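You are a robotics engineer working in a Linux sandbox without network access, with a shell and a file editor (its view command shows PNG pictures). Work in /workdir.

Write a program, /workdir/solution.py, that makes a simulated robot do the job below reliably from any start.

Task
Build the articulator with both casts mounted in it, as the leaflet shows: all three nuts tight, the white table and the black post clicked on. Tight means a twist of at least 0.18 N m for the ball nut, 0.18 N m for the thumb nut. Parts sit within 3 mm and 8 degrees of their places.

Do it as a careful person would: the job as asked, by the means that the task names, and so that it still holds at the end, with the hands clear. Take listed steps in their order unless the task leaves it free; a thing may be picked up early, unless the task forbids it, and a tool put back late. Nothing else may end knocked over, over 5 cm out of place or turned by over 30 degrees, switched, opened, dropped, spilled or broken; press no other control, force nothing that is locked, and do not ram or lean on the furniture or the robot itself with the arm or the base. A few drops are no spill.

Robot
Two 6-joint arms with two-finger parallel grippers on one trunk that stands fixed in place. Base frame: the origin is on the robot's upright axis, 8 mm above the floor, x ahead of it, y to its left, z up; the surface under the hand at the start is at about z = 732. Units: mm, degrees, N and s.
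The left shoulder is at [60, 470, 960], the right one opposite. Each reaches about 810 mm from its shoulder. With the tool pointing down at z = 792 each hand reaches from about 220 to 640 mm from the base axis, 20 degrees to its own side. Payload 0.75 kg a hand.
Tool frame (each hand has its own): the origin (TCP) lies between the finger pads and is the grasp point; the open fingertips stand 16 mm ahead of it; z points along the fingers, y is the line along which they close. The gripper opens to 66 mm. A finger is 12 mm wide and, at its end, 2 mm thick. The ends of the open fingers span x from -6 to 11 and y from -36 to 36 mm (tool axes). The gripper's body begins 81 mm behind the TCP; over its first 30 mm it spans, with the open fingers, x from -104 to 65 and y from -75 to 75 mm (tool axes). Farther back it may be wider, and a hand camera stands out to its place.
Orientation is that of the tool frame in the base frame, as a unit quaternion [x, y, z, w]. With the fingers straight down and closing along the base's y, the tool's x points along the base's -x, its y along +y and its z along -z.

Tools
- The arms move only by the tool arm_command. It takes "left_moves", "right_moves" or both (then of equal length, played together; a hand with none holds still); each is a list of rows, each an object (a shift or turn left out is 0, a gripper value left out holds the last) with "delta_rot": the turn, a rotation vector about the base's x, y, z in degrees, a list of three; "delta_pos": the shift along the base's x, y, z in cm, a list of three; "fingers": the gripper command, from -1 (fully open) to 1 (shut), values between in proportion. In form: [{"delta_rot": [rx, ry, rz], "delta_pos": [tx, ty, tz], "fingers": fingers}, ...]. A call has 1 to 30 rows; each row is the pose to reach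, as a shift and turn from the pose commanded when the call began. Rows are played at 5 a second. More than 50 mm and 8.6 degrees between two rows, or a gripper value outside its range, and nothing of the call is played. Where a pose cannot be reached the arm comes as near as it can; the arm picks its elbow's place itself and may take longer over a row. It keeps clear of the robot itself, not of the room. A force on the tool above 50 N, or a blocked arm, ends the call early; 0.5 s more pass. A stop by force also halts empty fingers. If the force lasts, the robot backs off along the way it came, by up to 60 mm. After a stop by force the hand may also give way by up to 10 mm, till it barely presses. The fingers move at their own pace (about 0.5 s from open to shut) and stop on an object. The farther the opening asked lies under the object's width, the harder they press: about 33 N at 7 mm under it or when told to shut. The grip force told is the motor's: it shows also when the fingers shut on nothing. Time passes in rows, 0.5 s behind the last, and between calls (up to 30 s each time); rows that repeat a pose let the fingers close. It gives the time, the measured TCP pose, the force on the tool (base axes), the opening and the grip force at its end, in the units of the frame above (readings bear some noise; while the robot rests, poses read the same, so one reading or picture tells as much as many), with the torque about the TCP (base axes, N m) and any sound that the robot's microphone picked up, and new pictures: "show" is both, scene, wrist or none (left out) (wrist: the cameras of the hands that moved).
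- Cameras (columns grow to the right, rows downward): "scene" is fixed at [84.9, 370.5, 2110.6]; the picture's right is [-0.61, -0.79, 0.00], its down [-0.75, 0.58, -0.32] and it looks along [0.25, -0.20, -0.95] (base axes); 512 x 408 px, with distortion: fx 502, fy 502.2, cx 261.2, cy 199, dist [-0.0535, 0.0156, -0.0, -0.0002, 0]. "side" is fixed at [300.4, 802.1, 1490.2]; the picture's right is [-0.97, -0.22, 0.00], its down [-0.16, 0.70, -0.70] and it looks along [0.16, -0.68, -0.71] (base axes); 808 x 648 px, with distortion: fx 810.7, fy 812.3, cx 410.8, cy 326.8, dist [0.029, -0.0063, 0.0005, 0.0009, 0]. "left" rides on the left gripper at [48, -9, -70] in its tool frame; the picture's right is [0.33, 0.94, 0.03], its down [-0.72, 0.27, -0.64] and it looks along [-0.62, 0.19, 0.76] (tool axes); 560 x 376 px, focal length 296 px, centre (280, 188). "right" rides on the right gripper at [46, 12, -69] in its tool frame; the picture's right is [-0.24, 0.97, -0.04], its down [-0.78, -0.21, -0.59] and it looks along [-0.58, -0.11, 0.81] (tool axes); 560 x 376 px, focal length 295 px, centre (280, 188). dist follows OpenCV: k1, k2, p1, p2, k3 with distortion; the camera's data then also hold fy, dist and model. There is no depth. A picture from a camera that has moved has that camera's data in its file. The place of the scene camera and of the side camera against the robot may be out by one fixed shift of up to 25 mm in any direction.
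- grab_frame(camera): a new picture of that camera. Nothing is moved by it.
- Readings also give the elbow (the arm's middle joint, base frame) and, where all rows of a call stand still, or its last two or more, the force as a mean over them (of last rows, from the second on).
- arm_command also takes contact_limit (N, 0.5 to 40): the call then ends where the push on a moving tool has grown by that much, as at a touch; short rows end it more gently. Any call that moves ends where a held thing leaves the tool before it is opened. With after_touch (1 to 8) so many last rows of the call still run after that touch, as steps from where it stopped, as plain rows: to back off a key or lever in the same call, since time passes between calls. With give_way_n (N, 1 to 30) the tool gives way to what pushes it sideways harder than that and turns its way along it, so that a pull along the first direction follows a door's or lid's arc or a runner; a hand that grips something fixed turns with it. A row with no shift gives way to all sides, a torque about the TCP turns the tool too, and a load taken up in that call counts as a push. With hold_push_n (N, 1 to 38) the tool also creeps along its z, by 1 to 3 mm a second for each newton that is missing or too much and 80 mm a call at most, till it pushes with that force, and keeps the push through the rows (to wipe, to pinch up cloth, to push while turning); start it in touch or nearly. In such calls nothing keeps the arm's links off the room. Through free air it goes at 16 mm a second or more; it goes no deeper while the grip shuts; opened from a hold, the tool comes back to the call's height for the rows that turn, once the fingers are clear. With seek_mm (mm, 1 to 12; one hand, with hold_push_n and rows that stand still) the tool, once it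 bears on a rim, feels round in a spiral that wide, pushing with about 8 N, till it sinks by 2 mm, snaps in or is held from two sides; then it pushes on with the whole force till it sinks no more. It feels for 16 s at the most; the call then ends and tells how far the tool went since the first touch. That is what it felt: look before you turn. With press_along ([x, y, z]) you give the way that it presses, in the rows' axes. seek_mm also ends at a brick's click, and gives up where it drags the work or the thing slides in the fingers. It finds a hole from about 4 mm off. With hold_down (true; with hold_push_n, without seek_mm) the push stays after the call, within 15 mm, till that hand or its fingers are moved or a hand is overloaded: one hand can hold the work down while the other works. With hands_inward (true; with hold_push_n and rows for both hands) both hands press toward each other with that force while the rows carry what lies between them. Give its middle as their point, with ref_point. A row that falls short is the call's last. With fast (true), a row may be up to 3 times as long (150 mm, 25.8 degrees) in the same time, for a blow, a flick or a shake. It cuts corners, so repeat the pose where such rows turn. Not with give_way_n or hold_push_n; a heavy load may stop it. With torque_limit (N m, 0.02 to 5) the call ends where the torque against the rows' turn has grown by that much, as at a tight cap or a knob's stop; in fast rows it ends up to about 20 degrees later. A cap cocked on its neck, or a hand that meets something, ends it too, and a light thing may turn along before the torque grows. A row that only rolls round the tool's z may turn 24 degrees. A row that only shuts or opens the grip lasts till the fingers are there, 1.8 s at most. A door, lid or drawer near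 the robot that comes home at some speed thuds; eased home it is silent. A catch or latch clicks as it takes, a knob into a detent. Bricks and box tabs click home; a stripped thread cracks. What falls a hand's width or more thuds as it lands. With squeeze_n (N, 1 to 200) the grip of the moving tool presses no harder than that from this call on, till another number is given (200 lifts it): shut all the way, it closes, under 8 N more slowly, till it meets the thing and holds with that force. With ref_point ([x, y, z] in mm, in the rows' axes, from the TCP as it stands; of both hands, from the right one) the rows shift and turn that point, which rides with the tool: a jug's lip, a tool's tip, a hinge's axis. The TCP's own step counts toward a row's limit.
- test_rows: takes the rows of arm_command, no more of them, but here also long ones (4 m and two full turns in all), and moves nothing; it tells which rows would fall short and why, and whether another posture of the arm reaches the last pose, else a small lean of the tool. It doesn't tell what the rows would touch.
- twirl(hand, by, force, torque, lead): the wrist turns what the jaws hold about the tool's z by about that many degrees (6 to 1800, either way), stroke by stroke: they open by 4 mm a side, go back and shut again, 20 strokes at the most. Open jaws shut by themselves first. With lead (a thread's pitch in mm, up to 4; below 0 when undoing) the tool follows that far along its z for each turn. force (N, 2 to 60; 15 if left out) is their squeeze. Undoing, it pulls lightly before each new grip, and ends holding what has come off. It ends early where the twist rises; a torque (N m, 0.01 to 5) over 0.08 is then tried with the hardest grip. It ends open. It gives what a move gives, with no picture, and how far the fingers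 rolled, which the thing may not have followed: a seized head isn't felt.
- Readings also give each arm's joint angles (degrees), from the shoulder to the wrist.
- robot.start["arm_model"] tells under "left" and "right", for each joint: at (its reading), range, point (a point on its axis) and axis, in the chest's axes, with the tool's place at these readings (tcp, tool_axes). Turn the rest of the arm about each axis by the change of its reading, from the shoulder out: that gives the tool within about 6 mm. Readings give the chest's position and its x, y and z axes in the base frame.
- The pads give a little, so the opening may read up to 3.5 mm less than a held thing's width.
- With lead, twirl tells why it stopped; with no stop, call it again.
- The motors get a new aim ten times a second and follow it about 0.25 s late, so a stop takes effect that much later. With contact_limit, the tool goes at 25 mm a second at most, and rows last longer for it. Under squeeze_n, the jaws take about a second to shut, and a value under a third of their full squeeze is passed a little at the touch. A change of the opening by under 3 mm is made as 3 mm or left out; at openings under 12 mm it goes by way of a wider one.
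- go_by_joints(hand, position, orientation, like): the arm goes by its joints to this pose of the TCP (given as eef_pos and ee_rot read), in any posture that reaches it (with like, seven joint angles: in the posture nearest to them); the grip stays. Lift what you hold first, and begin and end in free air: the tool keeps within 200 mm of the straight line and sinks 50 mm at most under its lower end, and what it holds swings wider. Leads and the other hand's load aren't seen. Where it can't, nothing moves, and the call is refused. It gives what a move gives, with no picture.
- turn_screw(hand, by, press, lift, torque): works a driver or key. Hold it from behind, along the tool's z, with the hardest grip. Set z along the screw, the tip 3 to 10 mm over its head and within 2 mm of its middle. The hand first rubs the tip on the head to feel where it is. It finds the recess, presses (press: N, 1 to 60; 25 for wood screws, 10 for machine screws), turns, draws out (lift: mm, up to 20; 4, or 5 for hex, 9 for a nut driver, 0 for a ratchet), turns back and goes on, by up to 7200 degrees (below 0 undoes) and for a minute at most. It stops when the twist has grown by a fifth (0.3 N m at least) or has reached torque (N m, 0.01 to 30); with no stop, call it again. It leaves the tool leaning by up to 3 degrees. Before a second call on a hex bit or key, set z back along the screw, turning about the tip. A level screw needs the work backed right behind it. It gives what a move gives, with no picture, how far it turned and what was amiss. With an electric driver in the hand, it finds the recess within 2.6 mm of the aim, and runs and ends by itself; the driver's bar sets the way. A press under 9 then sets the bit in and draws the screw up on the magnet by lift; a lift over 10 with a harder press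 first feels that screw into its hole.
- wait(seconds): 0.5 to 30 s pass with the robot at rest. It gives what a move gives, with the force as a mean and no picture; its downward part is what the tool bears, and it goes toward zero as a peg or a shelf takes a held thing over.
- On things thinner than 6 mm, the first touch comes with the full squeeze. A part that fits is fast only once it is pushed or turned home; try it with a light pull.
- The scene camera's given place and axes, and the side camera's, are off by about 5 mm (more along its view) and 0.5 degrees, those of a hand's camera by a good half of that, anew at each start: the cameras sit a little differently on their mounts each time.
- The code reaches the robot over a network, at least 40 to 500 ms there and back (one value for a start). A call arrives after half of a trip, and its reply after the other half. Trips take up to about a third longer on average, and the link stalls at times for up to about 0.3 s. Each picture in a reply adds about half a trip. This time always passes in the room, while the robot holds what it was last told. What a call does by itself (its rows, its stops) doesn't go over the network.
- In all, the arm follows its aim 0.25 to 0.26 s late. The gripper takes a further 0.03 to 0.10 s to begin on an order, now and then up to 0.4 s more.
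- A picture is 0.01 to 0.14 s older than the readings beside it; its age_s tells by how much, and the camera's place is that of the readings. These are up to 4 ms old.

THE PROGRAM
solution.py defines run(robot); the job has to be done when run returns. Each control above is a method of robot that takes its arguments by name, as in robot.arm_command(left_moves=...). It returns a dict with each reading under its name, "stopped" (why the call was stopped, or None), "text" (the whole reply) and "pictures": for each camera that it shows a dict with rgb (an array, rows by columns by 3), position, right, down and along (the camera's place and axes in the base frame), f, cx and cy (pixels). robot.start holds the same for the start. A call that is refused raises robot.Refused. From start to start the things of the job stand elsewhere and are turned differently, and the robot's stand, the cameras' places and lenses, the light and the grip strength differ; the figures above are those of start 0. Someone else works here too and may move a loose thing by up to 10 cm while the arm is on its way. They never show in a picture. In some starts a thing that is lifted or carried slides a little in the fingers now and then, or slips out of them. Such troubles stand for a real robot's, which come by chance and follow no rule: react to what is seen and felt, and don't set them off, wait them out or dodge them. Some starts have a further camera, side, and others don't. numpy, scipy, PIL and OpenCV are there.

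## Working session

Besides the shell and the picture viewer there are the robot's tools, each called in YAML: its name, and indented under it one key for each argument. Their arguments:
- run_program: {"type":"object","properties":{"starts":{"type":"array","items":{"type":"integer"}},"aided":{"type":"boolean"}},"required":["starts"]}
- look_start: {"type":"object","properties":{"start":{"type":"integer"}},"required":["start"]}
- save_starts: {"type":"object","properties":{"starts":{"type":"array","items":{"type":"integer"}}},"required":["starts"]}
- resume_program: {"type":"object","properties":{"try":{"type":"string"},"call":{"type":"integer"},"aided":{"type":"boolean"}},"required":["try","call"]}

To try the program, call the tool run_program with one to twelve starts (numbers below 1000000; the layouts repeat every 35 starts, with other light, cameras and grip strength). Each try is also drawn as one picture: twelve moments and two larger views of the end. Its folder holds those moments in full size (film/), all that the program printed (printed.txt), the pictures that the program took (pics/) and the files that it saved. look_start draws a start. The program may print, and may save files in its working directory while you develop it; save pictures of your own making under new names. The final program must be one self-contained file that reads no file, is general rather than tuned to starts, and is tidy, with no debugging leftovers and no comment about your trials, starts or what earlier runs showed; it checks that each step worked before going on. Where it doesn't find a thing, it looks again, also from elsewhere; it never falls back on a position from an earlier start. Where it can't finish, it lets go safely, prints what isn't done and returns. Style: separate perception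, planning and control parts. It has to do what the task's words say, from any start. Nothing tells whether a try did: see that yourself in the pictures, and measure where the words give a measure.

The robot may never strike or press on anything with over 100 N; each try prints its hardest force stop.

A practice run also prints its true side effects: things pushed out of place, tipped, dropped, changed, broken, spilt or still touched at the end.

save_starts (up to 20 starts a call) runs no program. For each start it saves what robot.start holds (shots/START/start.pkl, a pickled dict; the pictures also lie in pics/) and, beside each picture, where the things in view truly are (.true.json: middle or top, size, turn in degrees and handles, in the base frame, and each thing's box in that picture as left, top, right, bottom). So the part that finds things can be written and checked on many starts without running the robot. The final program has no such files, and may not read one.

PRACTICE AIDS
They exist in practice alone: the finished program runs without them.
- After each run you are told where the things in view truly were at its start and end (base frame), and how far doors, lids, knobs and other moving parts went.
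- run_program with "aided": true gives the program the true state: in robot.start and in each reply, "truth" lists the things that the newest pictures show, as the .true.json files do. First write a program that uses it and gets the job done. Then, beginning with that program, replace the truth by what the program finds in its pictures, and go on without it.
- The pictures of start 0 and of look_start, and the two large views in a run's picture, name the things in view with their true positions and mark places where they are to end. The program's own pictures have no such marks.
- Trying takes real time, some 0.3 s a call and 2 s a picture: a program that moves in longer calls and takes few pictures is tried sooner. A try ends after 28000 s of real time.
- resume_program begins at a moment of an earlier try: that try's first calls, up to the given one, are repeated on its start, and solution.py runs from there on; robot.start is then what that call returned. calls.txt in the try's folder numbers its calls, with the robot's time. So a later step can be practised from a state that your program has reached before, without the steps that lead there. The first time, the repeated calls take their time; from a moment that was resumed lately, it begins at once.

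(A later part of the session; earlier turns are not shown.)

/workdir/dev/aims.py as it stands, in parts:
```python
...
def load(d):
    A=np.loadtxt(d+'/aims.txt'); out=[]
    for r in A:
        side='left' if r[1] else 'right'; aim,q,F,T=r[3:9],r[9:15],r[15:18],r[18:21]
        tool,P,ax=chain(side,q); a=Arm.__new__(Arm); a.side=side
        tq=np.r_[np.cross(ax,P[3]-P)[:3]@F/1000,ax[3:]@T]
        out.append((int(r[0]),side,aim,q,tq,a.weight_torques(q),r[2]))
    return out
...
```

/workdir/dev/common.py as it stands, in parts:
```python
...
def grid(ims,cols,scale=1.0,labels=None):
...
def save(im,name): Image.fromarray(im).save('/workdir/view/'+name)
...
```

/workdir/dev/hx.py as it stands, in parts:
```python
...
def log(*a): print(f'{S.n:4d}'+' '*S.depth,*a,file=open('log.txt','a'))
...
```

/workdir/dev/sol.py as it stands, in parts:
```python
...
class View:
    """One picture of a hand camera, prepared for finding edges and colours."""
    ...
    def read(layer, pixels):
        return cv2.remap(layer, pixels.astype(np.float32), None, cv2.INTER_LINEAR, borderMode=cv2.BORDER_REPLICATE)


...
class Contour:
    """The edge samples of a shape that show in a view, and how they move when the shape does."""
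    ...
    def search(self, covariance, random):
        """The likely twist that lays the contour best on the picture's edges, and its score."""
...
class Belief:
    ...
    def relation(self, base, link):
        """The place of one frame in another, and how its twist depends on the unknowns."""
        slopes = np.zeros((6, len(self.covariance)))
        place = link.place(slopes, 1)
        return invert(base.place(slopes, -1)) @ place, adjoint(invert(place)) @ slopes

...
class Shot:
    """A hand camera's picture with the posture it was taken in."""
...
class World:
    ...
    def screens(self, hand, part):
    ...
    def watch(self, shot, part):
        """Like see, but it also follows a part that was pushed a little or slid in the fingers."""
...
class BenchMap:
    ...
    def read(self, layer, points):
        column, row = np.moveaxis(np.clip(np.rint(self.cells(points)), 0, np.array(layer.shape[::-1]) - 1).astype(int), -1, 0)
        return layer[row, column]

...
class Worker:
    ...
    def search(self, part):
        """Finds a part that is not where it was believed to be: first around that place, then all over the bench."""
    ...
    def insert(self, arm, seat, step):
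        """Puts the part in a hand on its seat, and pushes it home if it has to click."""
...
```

```bash
cd /workdir; cat > dev/stats.py <<'E'
"""per part: in-hand error against the frame, pecks, final misfit"""
import sys,re,glob,collections,numpy as np
np.set_printoptions(precision=1,suppress=True,linewidth=250)
R=collections.defaultdict(lambda:collections.defaultdict(list))
v=lambda s:np.array(s.split(),float)
for fn in [f for a in sys.argv[1:] for f in sorted(glob.glob(f'/workdir/runs/{a}*/log.txt'))]:
    L=open(fn).read().split('\n'); name=None; last=None; tag=fn.split('/')[3].split('start')[1]
    for i,l in enumerate(L):
        m=re.search(r'DUMP == (.*) t ',l)
        if m: name=m[1]; last=None; first=True; fin=None
        if ' work ' in l and L[i+1].strip().startswith('bel'):
            a=re.search(r'y(\S+) t(\S+) \| true-bel \((.*?)\) y(\S+) t(\S+)',l); b=re.search(r'y(\S+) t(\S+) \| true-bel \((.*?)\) y(\S+) t(\S+)',L[i+1])
            if a and b: d=v(b[3])-v(a[3]); last=(np.hypot(*d[:2]),d[2],float(b[5]))
        if re.search(r'lower|wiggle ',l) and last and first: R[name]['hand'].append((*last,int(tag))); first=False
        if 'wiggle ' in l: R[name]['wig'].append(tag)
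        if 'lower False' in l: R[name]['peck'].append(tag)
        m=re.search(r'look (.*) \S+ bel.* y(\S+) t(\S+) inframe \((.*?)\) loc \((.*?)\)',l)
        if m and re.search('DUMP|END',L[i+1]):
            a=re.search(r'true-bel \(.*?\) y(\S+)',L[i-1]); R[name]['fin'].append((*v(m[4]),((float(m[2])-float(a[1])+90)%180-90) if a else 0,float(m[3]),*(v(m[5])-v(m[4]))))
for n,r in R.items():
    H=np.array(r['hand']).reshape(-1,4); F=np.array(r['fin']).reshape(-1,8)
    if not len(F): continue
    if n in('column','ball nut'): F[:,0]=abs(F[:,0])
    if not re.search('bar|plate|cast|wax|arm',n): F[:,3]=0
    print(f"{n:12s} n{len(F)} xy {np.median(H[:,0]):.1f} max {H[:,0].max():.1f}@{H[H[:,0].argmax(),3]:.0f} z {H[:,1].mean():.1f}±{H[:,1].std():.1f} tilt {H[:,2].max():.0f} | fin",np.median(F[:,:4],0),'dev',np.abs(F[:,:5]-np.r_[np.median(F[:,:3],0),0,0]).max(0),'bias',np.median(F[:,5:],0),'wig',','.join(r['wig']),'peck',','.join(r['peck']))
E
python dev/stats.py 025 026; cat > /tmp/a.py <<'E'
import sys; sys.path.insert(0,'/workdir/dev')
from hx import *
from mfit import overlay as ov
from common import grid,save
ims=[]
for fn in sorted(glob.glob('/workdir/runs/0[23][256]_*/w*_6.pkl')):
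    W,raw,i,tr=pickle.load(open(fn,'rb')); p=W.kit[i]
    if p.parent is not W.hands[raw[0]].tool: continue
    sh=Shot(raw[0],View(raw[1]),*raw[2:]); W.watch(sh,p); h=W.hands[raw[0]]
    c=Contour(sh.view,p.shape,W.belief.relation(h.camera,p)[0],W.scale,W.screens(h,p))
    ims.append((fn[14:32],ov(raw[1]['rgb'],c.pixels,440,pad=14)[:,110:330]))
ims=ims[::2][:12]
save(grid([i for _,i in ims],6,1,[n for n,_ in ims]),'a.png')
E
rm -f view/a.png; python /tmp/a.py
```

```text
column       n20 xy 1.0 max 2.1@56 z -0.5±0.6 tilt 1 | fin [53.  54.2 15.7  0. ] dev [1.6 1.9 1.  0.  0. ] bias [-0.5  0.1  0. ] wig  peck 
cross bar    n8 xy 0.5 max 4.0@0 z 1.4±1.0 tilt 7 | fin [-0.1 54.1 81.3  0. ] dev [0.9 1.3 1.2 1.  0. ] bias [ 0.3  0.4 -1.8] wig  peck 0,0,0
ball nut     n16 xy 0.8 max 2.5@56 z -0.8±0.5 tilt 3 | fin [53.2 54.2 90.7  0. ] dev [0.7 0.6 0.8 0.  0. ] bias [0.  0.2 0.2] wig  peck 
black plate  n8 xy 0.9 max 1.8@66 z 0.4±0.5 tilt 2 | fin [ 0.1  0.2 15.2  0. ] dev [0.6 1.1 1.3 1.  0. ] bias [-0.1 -0.4 -0.6] wig 54 peck 6,6,54
white table  n8 xy 0.7 max 1.3@54 z 0.1±0.5 tilt 7 | fin [ -0.1 -54.   15.8   0. ] dev [0.6 0.6 0.9 0.  0. ] bias [ 0.2 -0.3 -1. ] wig 36,56 peck 
yellow cast  n8 xy 0.6 max 1.2@56 z 1.2±0.5 tilt 1 | fin [-0.2  0.1 25.4  0. ] dev [1.4 0.9 1.1 1.  0. ] bias [ 0.4 -0.2 -1.3] wig  peck 
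wax bite     n8 xy 0.5 max 1.2@66 z 1.3±0.5 tilt 2 | fin [-0.1 -0.2 58.5  0. ] dev [1.6 1.  0.8 1.  0. ] bias [ 0.1  0.2 -2.1] wig  peck 
blue cast    n8 xy 0.4 max 1.2@54 z -0.2±0.4 tilt 2 | fin [-0.2 -0.1 63.8 -0.5] dev [1.5 1.2 0.6 2.  0. ] bias [ 0.1 -0.2 -0.1] wig  peck 
red plate    n8 xy 0.8 max 1.5@56 z 0.5±0.4 tilt 1 | fin [ -0.6  -0.4 100.3   0. ] dev [1.6 2.5 0.9 1.  0. ] bias [ 0.4  0.1 -0.9] wig  peck 
upper arm    n7 xy 0.4 max 1.3@36 z 0.7±0.4 tilt 1 | fin [  0.3   0.4 110.    0. ] dev [1.1 2.1 1.2 1.  0. ] bias [ 0.  -0.2 -1.5] wig  peck 
thumb nut    n6 xy 0.8 max 1.2@36 z 0.7±0.3 tilt 2 | fin [ -0.7   0.5 119.7   0. ] dev [0.7 0.5 0.5 0.  0. ] bias [ 0.9  0.1 -0.2] wig  peck 
black post   n5 xy 0.8 max 1.4@6 z -0.7±0.6 tilt 1 | fin [ -0.2  55.  123.2   0. ] dev [1.4 0.7 0.4 0.  0. ] bias [-0.1 -0.2 -0.9] wig 56 peck 6,6
```

View /workdir/view/a.png

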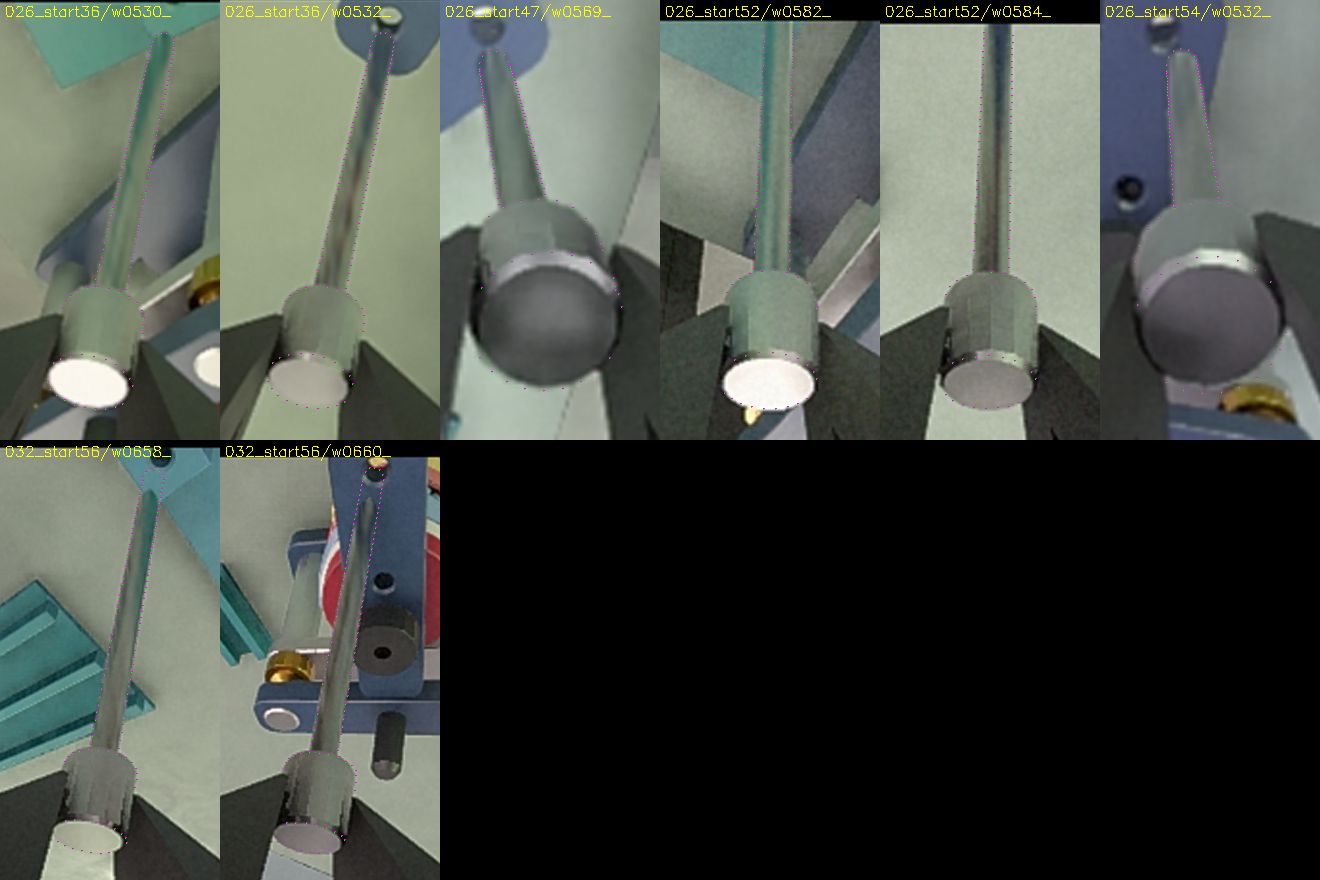

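```bash
cd /workdir; for r in 026_start47 025_start0; do grep -B4 -A4 "search" runs/$r/log.txt | sed 's/  */ /g' | cut -c1-150; done; grep -h "spin\|DUMP == thumb\|DUMP == black post" runs/026_start{36,47,52,54,56}/log.txt | awk '/== thumb/{p=1} /== black post/{p=0} p' | awk '/spin False/{q=1} /DUMP/{q=0; print} q' | sed 's/  */ /g; s/F(.*) T/T/; s/tip.*//' | tr '\n' ';'; echo; cat dev/tp.py dev/tf.py | head -80
```

```text
 522 hover
 523 look black post 0.23 bel (265.9 -8.6 922.8) y-89 t0.2 | true-bel (-8.9 0.6 0.2) y91 t0
 523 work False bel (320.0 -21.1 792.7) y77 t0.0 | true-bel (-13.0 1.1 1.3) y-51 t0 
 bel (265.9 -8.9 922.9) y-89 t0.2 | true-bel (-8.9 0.9 0.1) y91 t0
 523 search
 528 found 0.0 bel (320.0 -21.1 48.2) y77 t0.0 | true-bel (-13.0 1.1 745.8) y-51 t0
 528 tour
 550 found 1.197718579071105 bel (317.8 -20.8 793.2) y-51 t0.0 | true-bel (-10.8 0.8 0.8) y-51 t0
 552 look black post 0.24 bel (361.1 15.2 922.0) y144 t0.3 | true-bel (-10.1 1.8 0.0) y-36 t0
 99 recover
 99 DUMP == cross bar t 266.9 real 285
 99 pick left cross bar lean -0 tilt 1 q [-47. 33. 83. -1. 61. 135.]
 100 look cross bar -0.09 bel (391.6 111.6 835.4) y-0 t0.6 | true-bel (11.4 -33.6 -82.4) y-11 t180 inframe (6.6 20.3 16.0) loc (0.5 52.8 96.8)
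 100 search
 105 TROUBLE the cross bar has been moved
 105 recover
 106 END 2 real 306
 383 DUMP == thumb nut t 1000.5 real 1603; 468 spin False 151 T-0.31 w22.9 ; 469 spin True 154 T0.32 w22.9 ; 416 DUMP == thumb nut t 1129.2 real 1709; 492 spin False -163 T-0.32 w23.1 ; 493 spin True -160 T0.43 w23.1 ; 450 DUMP == thumb nut t 1055.8 real 1682; 531 spin False 14 T-0.25 w23.7 ; 532 spin True 17 T0.29 w23.7 ; 533 spin True 20 T0.37 w23.7 ; 401 DUMP == thumb nut t 996.9 real 1498; 483 spin False 72 T-0.19 w22.6 ; 484 spin True 75 T0.3 w22.6 ; 485 spin True 79 T0.34 w22.6 ; 513 DUMP == thumb nut t 1311.5 real 1955; 600 spin False -153 T-0.21 w23.8 ; 601 spin True -149 T0.33 w23.8 ;
from tf import *
def desc(leg,p):
    T=p.place()@leg.grasp.tool; tl=np.degrees(np.arcsin(T[2,1])); ln=np.degrees(np.arctan2(-T[2,0],-T[2,2]))
    return f"{leg.side[0]}{ln:.0f}"+(f"t{tl:.0f}" if abs(tl)>1 else '')+(f"({leg.cost:.0f})" if leg.cost>6 else '')
for i in map(int,sys.argv[1:]):
    W,B=fake(i); P=Planner(W,B); F=W.part(FRAME); t=time.time(); site=P.site(STEPS); t1=time.time()-t; o=[]; im=mapim(W,B)
    def bring(p,seat,sides=SHOULDER,step=None):
        s=[]
        for k in range(4):
            leg,c=P.next_leg(p,seat,sides,step)
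            if not leg.side: s.append('FAIL'); break
            s.append(desc(leg,p)); p.local=invert(W.bench.place())@leg.place@leg.twin
            if leg.place is seat: break
        p.local=invert(W.bench.place())@seat; o.append(p.kind.name.split()[-1][:3].replace('cas',p.kind.name[:3]).replace('pla',p.kind.name[:3])+':'+'>'.join(s).replace('-0','0'))
    if site is not None: bring(F,site)
    for st in STEPS:
        p=next(p for p in W.parts if p.kind is st.kind and p.parent is W.bench)
        bring(p,P.seat(st,F.place()),P.screwing_sides(st,F.place(),P.layout()) if st.fastening=='screw' else SHOULDER,st); W.belief.hand_over(p,F)
    print(i,f'{t1:.0f}s {time.time()-t-t1:.0f}s',F.place()[:2,3].round(),round(heading(F.place()[:3,0])),*o,flush=True); np.save(f'/tmp/im{i}',im)
from sol import *
import common,glob,pickle,time,sys
from common import grid,save
np.set_printoptions(precision=1,suppress=True,linewidth=250)
KIND={'articulator frame':FRAME,'upper arm':ARM,'cross bar':CROSS_BAR,'black mounting plate':BLACK_PLATE,'red mounting plate':RED_PLATE,'wax bite':WAX,'yellow mounted cast':YELLOW_CAST,'blue mounted cast':BLUE_CAST,'pin table':TABLE,'thumb nut':THUMB_NUT,'ball nut':BALL_NUT,'column':COLUMN,'prop post':POST,'incisal pin':PIN}
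import copyreg,sol
def kind_of(n): return next(k for k in KIT if k.name==n)
def shape_of(n): return kind_of(n).shape
sol.kind_of=kind_of; sol.shape_of=shape_of; kind_of.__module__=shape_of.__module__='sol'
copyreg.pickle(Kind,lambda k:(kind_of,(k.name,))); copyreg.pickle(Shape,lambda s:(shape_of,(next(k.name for k in KIT if k.shape is s),)))
STARTS=[2,3,5,7,9,12,19,20,21,25,28,31]
def load(i,run='*'):
    st,L=pickle.load(open(sorted(glob.glob(f'/workdir/runs/{run}_start{i}/survey.pkl'))[-1],'rb'))
    return st,[Shot(h,View(p),q,w,o) for h,p,q,w,o in L]
def errors(W,T):
    o=[]; A=np.array([carry(W.sized(p.place()),p.shape.centre) for p in W.parts if p.kind is not STAND]); B=np.array([min((t['centre'] for t in T),key=lambda t:np.linalg.norm(t-c)) for c in A]); g=np.linalg.norm(A-B-np.median(A-B,0),axis=1)<8; A,B=A[g],B[g]; R=Rotation.align_vectors(B-B.mean(0),A-A.mean(0))[0].as_matrix(); G=pose(R,B.mean(0)-R@A.mean(0)); o.append(str((A-B).mean(0)))
    for p in W.kit:
        if not p.parent: o.append(f'MISSING {p.kind.name}'); continue
        if p.kind is STAND: continue
        P=G@p.place(); c=carry(W.sized(P),p.shape.centre); t=min((t for t in T if KIND[t['name']] is p.kind),key=lambda t:np.linalg.norm(t['centre']-c))
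        d=c-t['centre']; dy=wrap(heading(P[:3,2])-t['yaw']) if p.kind is POST else wrap(heading(P[:3,0])-t['yaw'],p.kind.period) if p.kind.period else 0
        tl=angle_between(P[:3,2],UP)-t.get('tilt',0)
        if np.linalg.norm(d)>2.5 or abs(dy)>4 or abs(tl)>4: o.append(f'{p.kind.name} {d} {dy:.0f} {tl:.0f}')
    return o
def det(i):
    st,shots=load(i); W=World(st); F=Finder(W)
    for s in shots: W.see_fingers(s)
    F.learn_bench_colour(shots); F.find_kit(shots); return W,F,shots
if __name__=='__main__':
  for i in [int(a) for a in sys.argv[1:]] or STARTS:
    t=time.time(); W,F,shots=det(i); print(i,round(time.time()-t),round(W.scale,3),errors(W,common.truth(i%35)),np.array([getattr(p,'ev',0) for p in W.kit]),flush=True)
def crops(W,shots,c,parts=(),r=45,k=2):
    o=[]
    for s in shots:
        h=W.recall(s); p=carry(invert(h.camera.place()),np.array(c,float)); u=s.view.project(p)
        if p[2]<30 or not s.view.contains(u) or hidden(p[None],h.finger_screens())[0]: continue
        im=cv2.resize(cv2.getRectSubPix(s.view.image.astype(np.uint8),(2*r,2*r),tuple(u)),None,fx=k,fy=k,interpolation=cv2.INTER_CUBIC)
        for q in parts:
            if q.parent:
                for v in ((Contour(s.view,q.shape,W.belief.relation(h.camera,q)[0],W.scale).pixels-u+r)*k).astype(int):
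                    if 0<=v.min() and v.max()<2*r*k: im[v[1],v[0]]=(255,0,255)
        o.append(im)
    return (o+[np.zeros((2*r*k,2*r*k,3),np.uint8)]*8)[:8]
def mapim(W,B):
    im=np.dstack([np.clip(B.heights*1.2+60*(B.heights>0),0,255),B.bare*110,B.bare*0]).astype(np.uint8)
    im[B.footprints({p:p.place() for p in W.parts})>0]=(90,90,255)
    for s in B.solids[1:]: im[B.draw([s.corners])>0]|=np.uint8((0,128,200))
    return im[::-1,::-1].copy()

def fake(i):
    """world from truth, bench map from real survey if there is one"""
    import os
    T=common.truth(i); W=World(common.start(i)); z=np.median([t['centre'][2]-t['size'][2]/2 for t in T if 'plate' in t['name'] or 'cast' in t['name']]); W.bench.local=shift(z=z)
    W.belief.scale=max(next(t for t in T if t['name']=='cross bar')['size'])/129.8
    for t in T:
        k=KIND[t['name']]; p=next(p for p in W.kit if p.kind is k and not p.parent); h=t['centre'][2]-z-(6.7 if k is POST else t['size'][2]/2)
        p.parent=W.bench; p.local=resting(k.shape,rot_z(t['yaw'])@rot_y(90*(k is POST)),np.r_[t['centre'][:2],h*(h>3)],W.scale)
    B=BenchMap.__new__(BenchMap); B.world=W; B.spots=S=level_grid(WORK_AREA,B.STEP); st=common.start(i); V=[]
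    for c in ('scene','side'):
        p=st['pictures'][c]; R=np.array([p['right'],p['down'],p['along']]); K=np.array([[p['f'],0,p['cx']],[0,p.get('fy',p['f']),p['cy']],[0,0,1]])
        pr=lambda X:cv2.projectPoints((X-p['position'])@R.T,np.zeros(3),np.zeros(3),K,np.array(p['dist'],float))[0][:,0]
```

```bash
cd /workdir && wc -l src/*.py && cat src/0_head.py src/1_geometry.py src/2_shapes.py
```

```text
    20 src/0_head.py
   244 src/1_geometry.py
   155 src/2_shapes.py
   177 src/3_fit.py
   127 src/4_belief.py
   222 src/5_world.py
   213 src/6_find.py
   441 src/7_plan.py
   150 src/8_control.py
   498 src/9_skills.py
  2247 total
"""Builds the dental articulator with a two-armed robot.

Geometry    rigid motions, the arms' kinematics and the shapes of the parts and the gripper
Perception  finds the parts in the hand cameras' pictures and calibrates the arms on them
Planning    picks the place to build at, and a hand and a grasp for each part
Control     moves the soft arms precisely, and grips, sets down, presses and tightens
Job         the leaflet's steps, each one checked before the next begins

Lengths are in mm, forces in N; joint angles, yaws and leans are in degrees, twists in radians.
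"""
from dataclasses import dataclass
from functools import cache
from itertools import product

import cv2
import numpy as np
from scipy.linalg import block_diag
from scipy.spatial import ConvexHull
from scipy.spatial.transform import Rotation


# ======================================================================================
# Geometry
# ======================================================================================

UP = np.array([0.0, 0.0, 1.0])


def rot_x(angle):
    c, s = np.cos(np.radians(angle)), np.sin(np.radians(angle))
    return np.array([[1, 0, 0], [0, c, -s], [0, s, c]])


def rot_y(angle):
    c, s = np.cos(np.radians(angle)), np.sin(np.radians(angle))
    return np.array([[c, 0, s], [0, 1, 0], [-s, 0, c]])


def rot_z(angle):
    c, s = np.cos(np.radians(angle)), np.sin(np.radians(angle))
    return np.array([[c, -s, 0], [s, c, 0], [0, 0, 1]])


def pose(rotation=None, position=(0, 0, 0)):
    result = np.eye(4)
    if rotation is not None:
        result[:3, :3] = rotation
    result[:3, 3] = position
    return result


def shift(x=0.0, y=0.0, z=0.0):
    return pose(None, (x, y, z))


def invert(place):
    return np.linalg.inv(place)


def carry(place, points):
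    return points @ place[:3, :3].T + place[:3, 3]


def from_twist(twist):
    return pose(cv2.Rodrigues(np.array(twist[3:], float))[0], twist[:3])


def to_twist(place):
    return np.concatenate([place[:3, 3], Rotation.from_matrix(place[:3, :3]).as_rotvec()])


def adjoint(place):
    """Turns a small motion given in the axes of `place` into the same motion in its parent's."""
    x, y, z = place[:3, 3]
    result = np.zeros((6, 6))
    result[:3, :3] = result[3:, 3:] = place[:3, :3]
    result[:3, 3:] = np.array([[0, -z, y], [z, 0, -x], [-y, x, 0]]) @ place[:3, :3]
    return result


def spread(lengths, angles):
    """Standard deviations of a twist, from millimetres and degrees."""
    return np.concatenate([np.ones(3) * lengths, np.ones(3) * np.radians(angles)])


def unit(vectors):
    return vectors / np.maximum(np.linalg.norm(vectors, axis=-1, keepdims=True), 1e-9)


def heading(vector):
    return np.degrees(np.arctan2(vector[1], vector[0]))


def wrap(angle, period=360.0):
    return (angle + period / 2) % period - period / 2


def angle_between(a, b):
    return np.degrees(np.arccos(np.clip(unit(a) @ unit(b), -1, 1)))


# ---- Arm kinematics: waist, shoulder, elbow, forearm roll, wrist pitch, tool roll ----

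SHOULDER = {"left": np.array([60.0, 470.0, 960.0]), "right": np.array([60.0, -470.0, 960.0])}
UPPER_ARM = np.array([59.55, 0.0, 300.0])
FOREARM = 300.0
WRIST_TO_TOOL = 199.8
JOINT_STOPS = np.array([[-150, -80, 20, -150, 8, -173], [150, 69.5, 172, 150, 125, 173]])


def chain(side, joints):
    """The tool's pose, and a point on each joint's axis with that axis."""
    waist = rot_z(joints[0])
    fore = waist @ rot_y(joints[1] + joints[2])
    rolled = fore @ rot_z(joints[3])
    tool = rolled @ rot_y(joints[4]) @ rot_z(joints[5])
    shoulder = SHOULDER[side]
    elbow = shoulder + waist @ rot_y(joints[1]) @ UPPER_ARM
    wrist = elbow + FOREARM * fore[:, 2]
    points = np.array([shoulder, shoulder, elbow, wrist, wrist, wrist])
    axes = np.array([UP, waist[:, 1], waist[:, 1], fore[:, 2], rolled[:, 1], tool[:, 2]])
    return pose(tool, wrist + WRIST_TO_TOOL * tool[:, 2]), points, axes


def forward(side, joints):
    return chain(side, joints)[0]


def inverse(side, tools):
    """The joint angles that give tool poses with the elbow up. Beyond its length the arm is stretched."""
    x, y, z = np.moveaxis(tools[..., :3, 3] - WRIST_TO_TOOL * tools[..., :3, 2] - SHOULDER[side], -1, 0)
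    upper, kink = np.linalg.norm(UPPER_ARM), np.arctan2(UPPER_ARM[0], UPPER_ARM[2])
    span = np.clip(np.sqrt(x * x + y * y + z * z), 50, upper + FOREARM - 0.01)
    waist = np.arctan2(y, x)
    shoulder = np.arctan2(np.hypot(x, y), z) - np.arccos((upper ** 2 + span ** 2 - FOREARM ** 2) / (2 * upper * span)) - kink
    elbow = np.arccos((span ** 2 - upper ** 2 - FOREARM ** 2) / (2 * upper * FOREARM)) + kink
    ahead, left, up = np.moveaxis(tools[..., :3, :3], (-2, -1), (0, 1))
    ahead, left = np.cos(waist) * ahead + np.sin(waist) * left, np.cos(waist) * left - np.sin(waist) * ahead
    dip = shoulder + elbow
    ahead, up = np.cos(dip) * ahead - np.sin(dip) * up, np.sin(dip) * ahead + np.cos(dip) * up
    return np.degrees(np.stack([waist, shoulder, elbow, np.arctan2(left[2], ahead[2]),
                                np.arccos(np.clip(up[2], -1, 1)), np.arctan2(up[1], -up[0])], axis=-1))


def pointing_down(yaw, lean=0.0):
    """A tool that closes level, its camera on the side away from `yaw` and its fingers leaning toward it."""
    return rot_z(yaw) @ rot_y(180 - lean)


# ---- Shapes ----

class Solid:
    """A convex body. `outline` and `crease` tell how well its contour and its inner edges show."""

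    def __init__(self, *layers, outline=1.0, crease=0.0):
        self.corners = np.vstack(layers)
        self.outline, self.crease = outline, crease
        self.hull = ConvexHull(self.corners)
        self.planes = np.unique(self.hull.equations.round(5), axis=0)
        self.centre = (self.corners.min(0) + self.corners.max(0)) / 2
        self.radius = np.linalg.norm(self.corners - self.centre, axis=1).max()

    def edges(self):
        """Both ends of each edge and the normals of the two faces that meet there."""
        face, corner = np.nonzero(self.hull.neighbors > np.arange(len(self.hull.neighbors))[:, None])
        first, second = self.hull.equations[face, :3], self.hull.equations[self.hull.neighbors[face, corner], :3]
        ends = [self.corners[self.hull.simplices[face, (corner + k) % 3]] for k in (1, 2)]
        bent = np.sum(first * second, axis=1) < 0.9999
        return ends[0][bent], ends[1][bent], first[bent], second[bent]

    def distance(self, points):
        """How far the points lie outside the body at least; negative inside it."""
        return (points @ self.planes[:, :3].T + self.planes[:, 3]).max(axis=1)

    def hides(self, points, eye, margin):
        rays = eye - points
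        along = np.clip(np.sum((self.centre - points) * rays, axis=1) / np.sum(rays * rays, axis=1), 0, 1)
        hidden = np.linalg.norm(points + along[:, None] * rays - self.centre, axis=1) < self.radius + margin
        if hidden.any():
            height = points[hidden] @ self.planes[:, :3].T + self.planes[:, 3] - margin
            slope = rays[hidden] @ self.planes[:, :3].T + 1e-9
            crossing = -height / slope
            hidden[hidden] = (np.where(slope < 0, crossing, 0).max(axis=1)
                              < np.where(slope > 0, crossing, 1).min(axis=1))
        return hidden


class Mark:
    """A closed line that shows on a level face, such as the rim of a hole."""

    def __init__(self, corners, crease=1.0, facing=UP):
        self.corners, self.facing = corners, facing
        self.outline, self.crease = 0.0, crease

    def edges(self):
        normals = np.tile(self.facing, (len(self.corners), 1))
        return self.corners, np.roll(self.corners, 1, axis=0), normals, normals


class Shape:
    """Convex bodies and marks, with sample points along all their edges."""

    STEP = 2.0

    def __init__(self, pieces):
        self.solids = [piece for piece in pieces if isinstance(piece, Solid)]
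        self.corners = np.vstack([solid.corners for solid in self.solids])
        self.bounds = self.corners.min(0), self.corners.max(0)
        self.centre = sum(self.bounds) / 2
        self.radius = np.linalg.norm(self.corners - self.centre, axis=1).max()
        self.height = self.corners[:, 2].max()
        samples = [np.concatenate(column) for column in zip(*map(self.sample, pieces))]
        self.points, self.steps, self.first, self.second, self.outline, self.crease = samples

    def sample(self, piece):
        starts, ends, first, second = piece.edges()
        counts = np.ceil(np.linalg.norm(ends - starts, axis=1) / self.STEP).astype(int)
        edge = np.repeat(np.arange(len(counts)), counts)
        steps = ((ends - starts) / counts[:, None])[edge]
        points = starts[edge] + steps * (np.arange(len(edge)) - (np.cumsum(counts) - counts)[edge] + 0.5)[:, None]
        sharp = (np.sum(first * second, axis=1) < 0.75) | isinstance(piece, Mark)
        bare = np.ones(len(points), bool)
        for other in self.solids:
            if other is not piece and isinstance(piece, Solid):
                bare &= other.distance(points) > 0.02
        columns = points, steps, first[edge], second[edge], np.full(len(edge), piece.outline), piece.crease * sharp[edge]
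        return [column[bare] for column in columns]

    def weights_from(self, eye):
        """How well each edge sample shows from a point, but for what stands before it."""
        rays = eye - self.points
        first, second = np.sum(rays * self.first, axis=1) > 0, np.sum(rays * self.second, axis=1) > 0
        return np.where(first != second, self.outline, self.crease * first)


def ring(radius, z, x=0.0, y=0.0, count=24):
    angles = np.linspace(0, 2 * np.pi, count, endpoint=False)
    radius = radius * (1 + (np.pi / count) ** 2 / 3)
    return np.column_stack([x + radius * np.cos(angles), y + radius * np.sin(angles), np.full(count, z)])


def drum(radius, bottom, top, x=0.0, y=0.0, count=24, **looks):
    return Solid(ring(radius, bottom, x, y, count), ring(radius, top, x, y, count), **looks)


def oblong(half, near, far, z, corner=0.0):
    """A rectangle from -half to half in x and from near to far in y, with rounded corners."""
    points = []
    for k, (x, y) in enumerate([(half - corner, far - corner), (corner - half, far - corner),
                                (corner - half, near + corner), (half - corner, near + corner)]):
        angles = np.radians(90 * k + np.linspace(0, 90, 5 if corner else 1))
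        points += [(x + corner * np.cos(a), y + corner * np.sin(a), z) for a in angles]
    return np.array(points)


def slab(half, near, far, bottom, top, corner=0.0, **looks):
    return Solid(oblong(half, near, far, bottom, corner), oblong(half, near, far, top, corner), **looks)


def mirrored(half_outline, z, size=1.0):
    """A level outline from its half at positive x."""
    half = size * np.array(half_outline, float)
    return np.column_stack([np.vstack([half, half[::-1] * (-1, 1)]), np.full(2 * len(half), z)])


# Each part's axes are those it has in the finished articulator: z up, x along the cross bar, the nose
# toward -y. Its origin lies under its middle. The kit's common size factor is measured at run time.

FOOT = 1.0  # a chamfered bottom edge shows this far above the underside


def frame_shape(rod=(53.4, 54.4, 3.6, 97.7), height=13.3, bar=(67.6, 15.1, 7.4), stem=(20.9, -73.2, 10.8), disc=29.9,
                peg=(18.4, 2.5, 17.0), stud=(-54.6, 2.7, 19.6)):
    pieces = [slab(bar[0], rod[1] - bar[1], rod[1] + bar[1], FOOT, height, bar[2], crease=0.1),
              slab(stem[0], stem[1], rod[1], FOOT, height, stem[2], crease=0.1),
              drum(disc, FOOT, height, count=48, crease=0.1),
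              drum(stud[1], height, stud[2], 0, stud[0], count=10, outline=0.4)]
    for side in (-1, 1):
        pieces += [drum(rod[2], height, rod[3], side * rod[0], rod[1], count=12, outline=0.3),
                   drum(peg[1], height, peg[2], side * peg[0], count=10, outline=0.4)]
    return pieces


def column_shape(radius=9.6, rim=9.6, height=64.6, bore=4.0):
    return [drum(radius, FOOT, height - 0.5, outline=0.3), Mark(ring(rim, height), 0.7), Mark(ring(bore, height), 3.0)]


def cross_bar_shape(half=64.9, width=10.8, height=9.4, corner=8.0, hole_x=53.2, hole=4.2):
    return [slab(half, -width, width, FOOT, height, corner, outline=0.3),
            Mark(oblong(half, -width, width, height, corner)),
            Mark(ring(hole, height, -hole_x), 1.5), Mark(ring(hole, height, hole_x), 1.5)]


def ball_nut_shape(radius=12.3, height=9.3, cone=(8.6, 5.7, 16.7), ball=(5.6, 19.6)):
    belts = [ring(ball[0] * np.cos(a), ball[1] + ball[0] * np.sin(a), count=14) for a in np.radians(range(-50, 81, 26))]
    return [drum(radius, FOOT, height, crease=0.3), Solid(*belts, outline=0.5),
            Solid(ring(cone[0], height), ring(cone[1], cone[2]), outline=0.2), Mark(ring(cone[0], height), 0.2)]


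def key_shape(base, key):
    return Solid(oblong(key[0] + 1.5, -key[1] - 1.5, key[1] + 1.5, base),
                 oblong(key[0], -key[1], key[1], base + key[2]), outline=0.5, crease=0.2)


def black_plate_shape(radius=25.9, height=9.6, key=(8.7, 4.8, 5.7), hole_x=18.4, hole=2.8):
    return [drum(radius, FOOT, height, count=40, crease=0.4), key_shape(height, key),
            Mark(ring(hole, height, -hole_x), 3.0), Mark(ring(hole, height, hole_x), 3.0)]


def red_plate_shape(radius=26.0, height=8.9, screw=(2.7, 27.1), peg=(17.8, 2.1, 14.4)):
    pieces = [drum(radius, FOOT, height, count=40, crease=0.4), drum(screw[0], height, screw[1], count=12, outline=0.6)]
    for y in (-peg[0], peg[0]):
        pieces += [drum(peg[1], height, peg[2], 0, y, 10, outline=2.0), Mark(ring(peg[1], height, 0, y, 10))]
    return pieces


def teeth_shape(arch, gum, crown, widths):
    line = mirrored(arch, 0)
    return [Solid(*[ring(width, z, x, y, 8) for x, y, _ in pair for width, z in zip(widths, (gum, crown))], outline=0.15)
            for pair in zip(line, line[1:])]


def yellow_cast_shape(edge=((29.7, 24.5), (32.8, 17.8), (30.8, 1.7), (21.4, -14.1), (6.8, -23.2)), foot=24.4,
                      body=(11.1, 22.3), arch=((24.3, 17.2), (21.9, 2.4), (13.7, -9.2), (4.4, -15.7)), top=35.2,
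                      widths=(7.3, 3.4)):
    return [Solid(ring(foot, FOOT), mirrored(edge, body[0], 0.95), outline=0.4),
            Solid(mirrored(edge, body[0]), mirrored(edge, body[1]), crease=0.1), *teeth_shape(arch, body[1], top, widths)]


def blue_cast_shape(edge=((29.7, 23.7), (32.7, 17.3), (30.3, 1.31), (21.4, -13.9), (6.4, -23.2)), head=(24.0, 36.1),
                    body=(12.6, 24.6), inset=0.98, key=(8.8, 5.1, 5.7),
                    arch=((25.3, 17.0), (22.0, 1.8), (14.6, -10.4), (5.1, -16.1)), widths=(5.6, 2.4)):
    return [Solid(ring(*head, count=32), mirrored(edge, body[1], inset)), key_shape(head[1], key),
            Mark(ring(*head, count=32), 0.3), Mark(mirrored(edge, body[1], inset), 0.5),
            Solid(mirrored(edge, body[0]), mirrored(edge, body[1]), outline=0.5), *teeth_shape(arch, body[0], FOOT, widths)]


def wax_shape(edge=((28.0, 23.6), (32.1, 18.3), (29.8, 1.9), (21.0, -13.3), (6.5, -22.4)), height=8.5, inset=0.93):
    return [Solid(mirrored(edge, 0.5), mirrored(edge, height), crease=0.1), Mark(mirrored(edge, height, inset), 0.1)]


def upper_arm_shape(bar=(66.8, 12.7, 12.4, 8.9), hinge=(53.3, 54.4, 8.8, 14.0), stem=(13.5, -65.6, 9.6, 8.8),
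                    peg_y=17.4, hole=3.4, pin_y=-54.2, stud=(2.0, 20.1)):
    pieces = [slab(bar[0], hinge[1] - bar[1], hinge[1] + bar[1], FOOT, bar[2], bar[3], crease=0.2),
              slab(stem[0], stem[1], hinge[1], FOOT, stem[2], stem[3], crease=0.2),
              drum(stud[0], bar[2], stud[1], 0, hinge[1], 10, outline=0.4)]
    pieces += [Mark(ring(hinge[2], hinge[3], side * hinge[0], hinge[1])) for side in (-1, 1)]
    return pieces + [Mark(ring(hole, stem[2], 0, y, 16), 0.7) for y in (-peg_y, 0, peg_y, pin_y)]


def table_shape(radius=14.5, height=12.3):
    return [drum(radius, FOOT, height, outline=0.4), Mark(ring(radius, height))]


def thumb_nut_shape(radius=12.2, collar=4.0, height=14.3, bore=3.0):
    return [drum(radius, collar, height, crease=0.6), drum(7.0, 0, collar, outline=0), Mark(ring(bore, height), 2.0)]


def post_shape(radius=6.4, shoulder=26.6, tip=4.2, height=29.6):
    return [Solid(ring(radius, 0), ring(radius, shoulder), ring(tip, height)), Mark(ring(3.0, 0), 0.5, -UP)]


def pin_shape(shaft=2.8, radius=7.1, neck=93.8, height=108.4):
    return [drum(shaft, 0, neck, count=12, outline=0.5), drum(radius, neck, height, outline=0.7),
            Mark(ring(radius, height))]


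def block(half_x, half_y, bottom, top, x=0.0, y=0.0, **looks):
    return Solid(*[oblong(half_x, -half_y, half_y, z) + (x, y, 0) for z in (bottom, top)], **looks)


def stand_shape(plate=(40.4, 96.6, 8.4), holder=(19.3, -71.6, 10.6, 10.7, 42.9),
                pegs=((19.3, -13.2, 2.0, 14.5), (19.6, 33.1, 2.8, 23.5), (19.4, 73.7, 2.8, 23.5))):
    return [block(plate[0], plate[1], 0, plate[2], crease=0.1),
            block(holder[2], holder[3], plate[2], holder[4], *holder[:2], outline=0.6, crease=0.2),
            *[drum(radius, plate[2], top, x, y, 8, outline=0.3) for x, y, radius, top in pegs]]


def finger_shape(side):
    """The finger on one side of y, with the tip of its pad at y = 0."""
    flip = np.array([1.0, side, 1.0])
    end = flip * [(x, y, 17.0) for x in (-1.8, 8.2) for y in (0.1, 1.7)]
    waist = flip * [(-13.2, 3.2, -16), (11.8, 3.2, -16), (-9.0, 16.0, -16), (14.9, 16.0, -16)]
    heel = flip * [(-23.6, 6, -45), (-15, 31, -45), (20, 6, -45), (20, 31, -45), *product((-26, 12), (8, 25), (-80,))]
    knuckle = flip * [(x, y, z) for x, z, _ in ring(12.7, 0, 12.1, -46.8, 12) for y in (6.6, 29.0)]
    return [Solid(end, waist), Solid(waist, heel, outline=0), Solid(knuckle, outline=0)]


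FINGERS = {side: Shape(finger_shape(side)) for side in (-1, 1)}
FINGERTIP = np.array([3.2, 0.0, 17.0])
FULL_OPENING = 66.0


class Kind:
    """What the parts of one sort have in common.

    It looks the same after a turn of `period` about z, or after any turn if that is 0. `tints` are its
    colours, or those of its `patch` where only a patch of it stands out."""

    def __init__(self, name, pieces, period, tints, patch=None):
        self.name, self.shape, self.period, self.tints = name, Shape(pieces), period, tints.split()
        self.patch = Shape([patch]) if patch else self.shape


FRAME = Kind("frame", frame_shape(), 360, "navy")
COLUMN = Kind("column", column_shape(), 0, "hole", drum(3.4, 64.0, 64.6))
CROSS_BAR = Kind("cross bar", cross_bar_shape(), 180, "steel white")
BALL_NUT = Kind("ball nut", ball_nut_shape(), 0, "gold yellow")
BLACK_PLATE = Kind("black plate", black_plate_shape(), 180, "black")
TABLE = Kind("white table", table_shape(), 0, "white steel floor")
YELLOW_CAST = Kind("yellow cast", yellow_cast_shape(), 360, "gold yellow")
WAX = Kind("wax bite", wax_shape(), 360, "pink")
BLUE_CAST = Kind("blue cast", blue_cast_shape(), 360, "white steel floor sky")
RED_PLATE = Kind("red plate", red_plate_shape(), 180, "red")
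ARM = Kind("upper arm", upper_arm_shape(), 360, "navy sky")
THUMB_NUT = Kind("thumb nut", thumb_nut_shape(), 0, "black")
POST = Kind("black post", post_shape(), 0, "black")
PIN = Kind("incisal pin", pin_shape(), 0, "steel white", drum(6.5, 107.8, 108.4))
STAND = Kind("pin stand", stand_shape(), 360, "teal")
```

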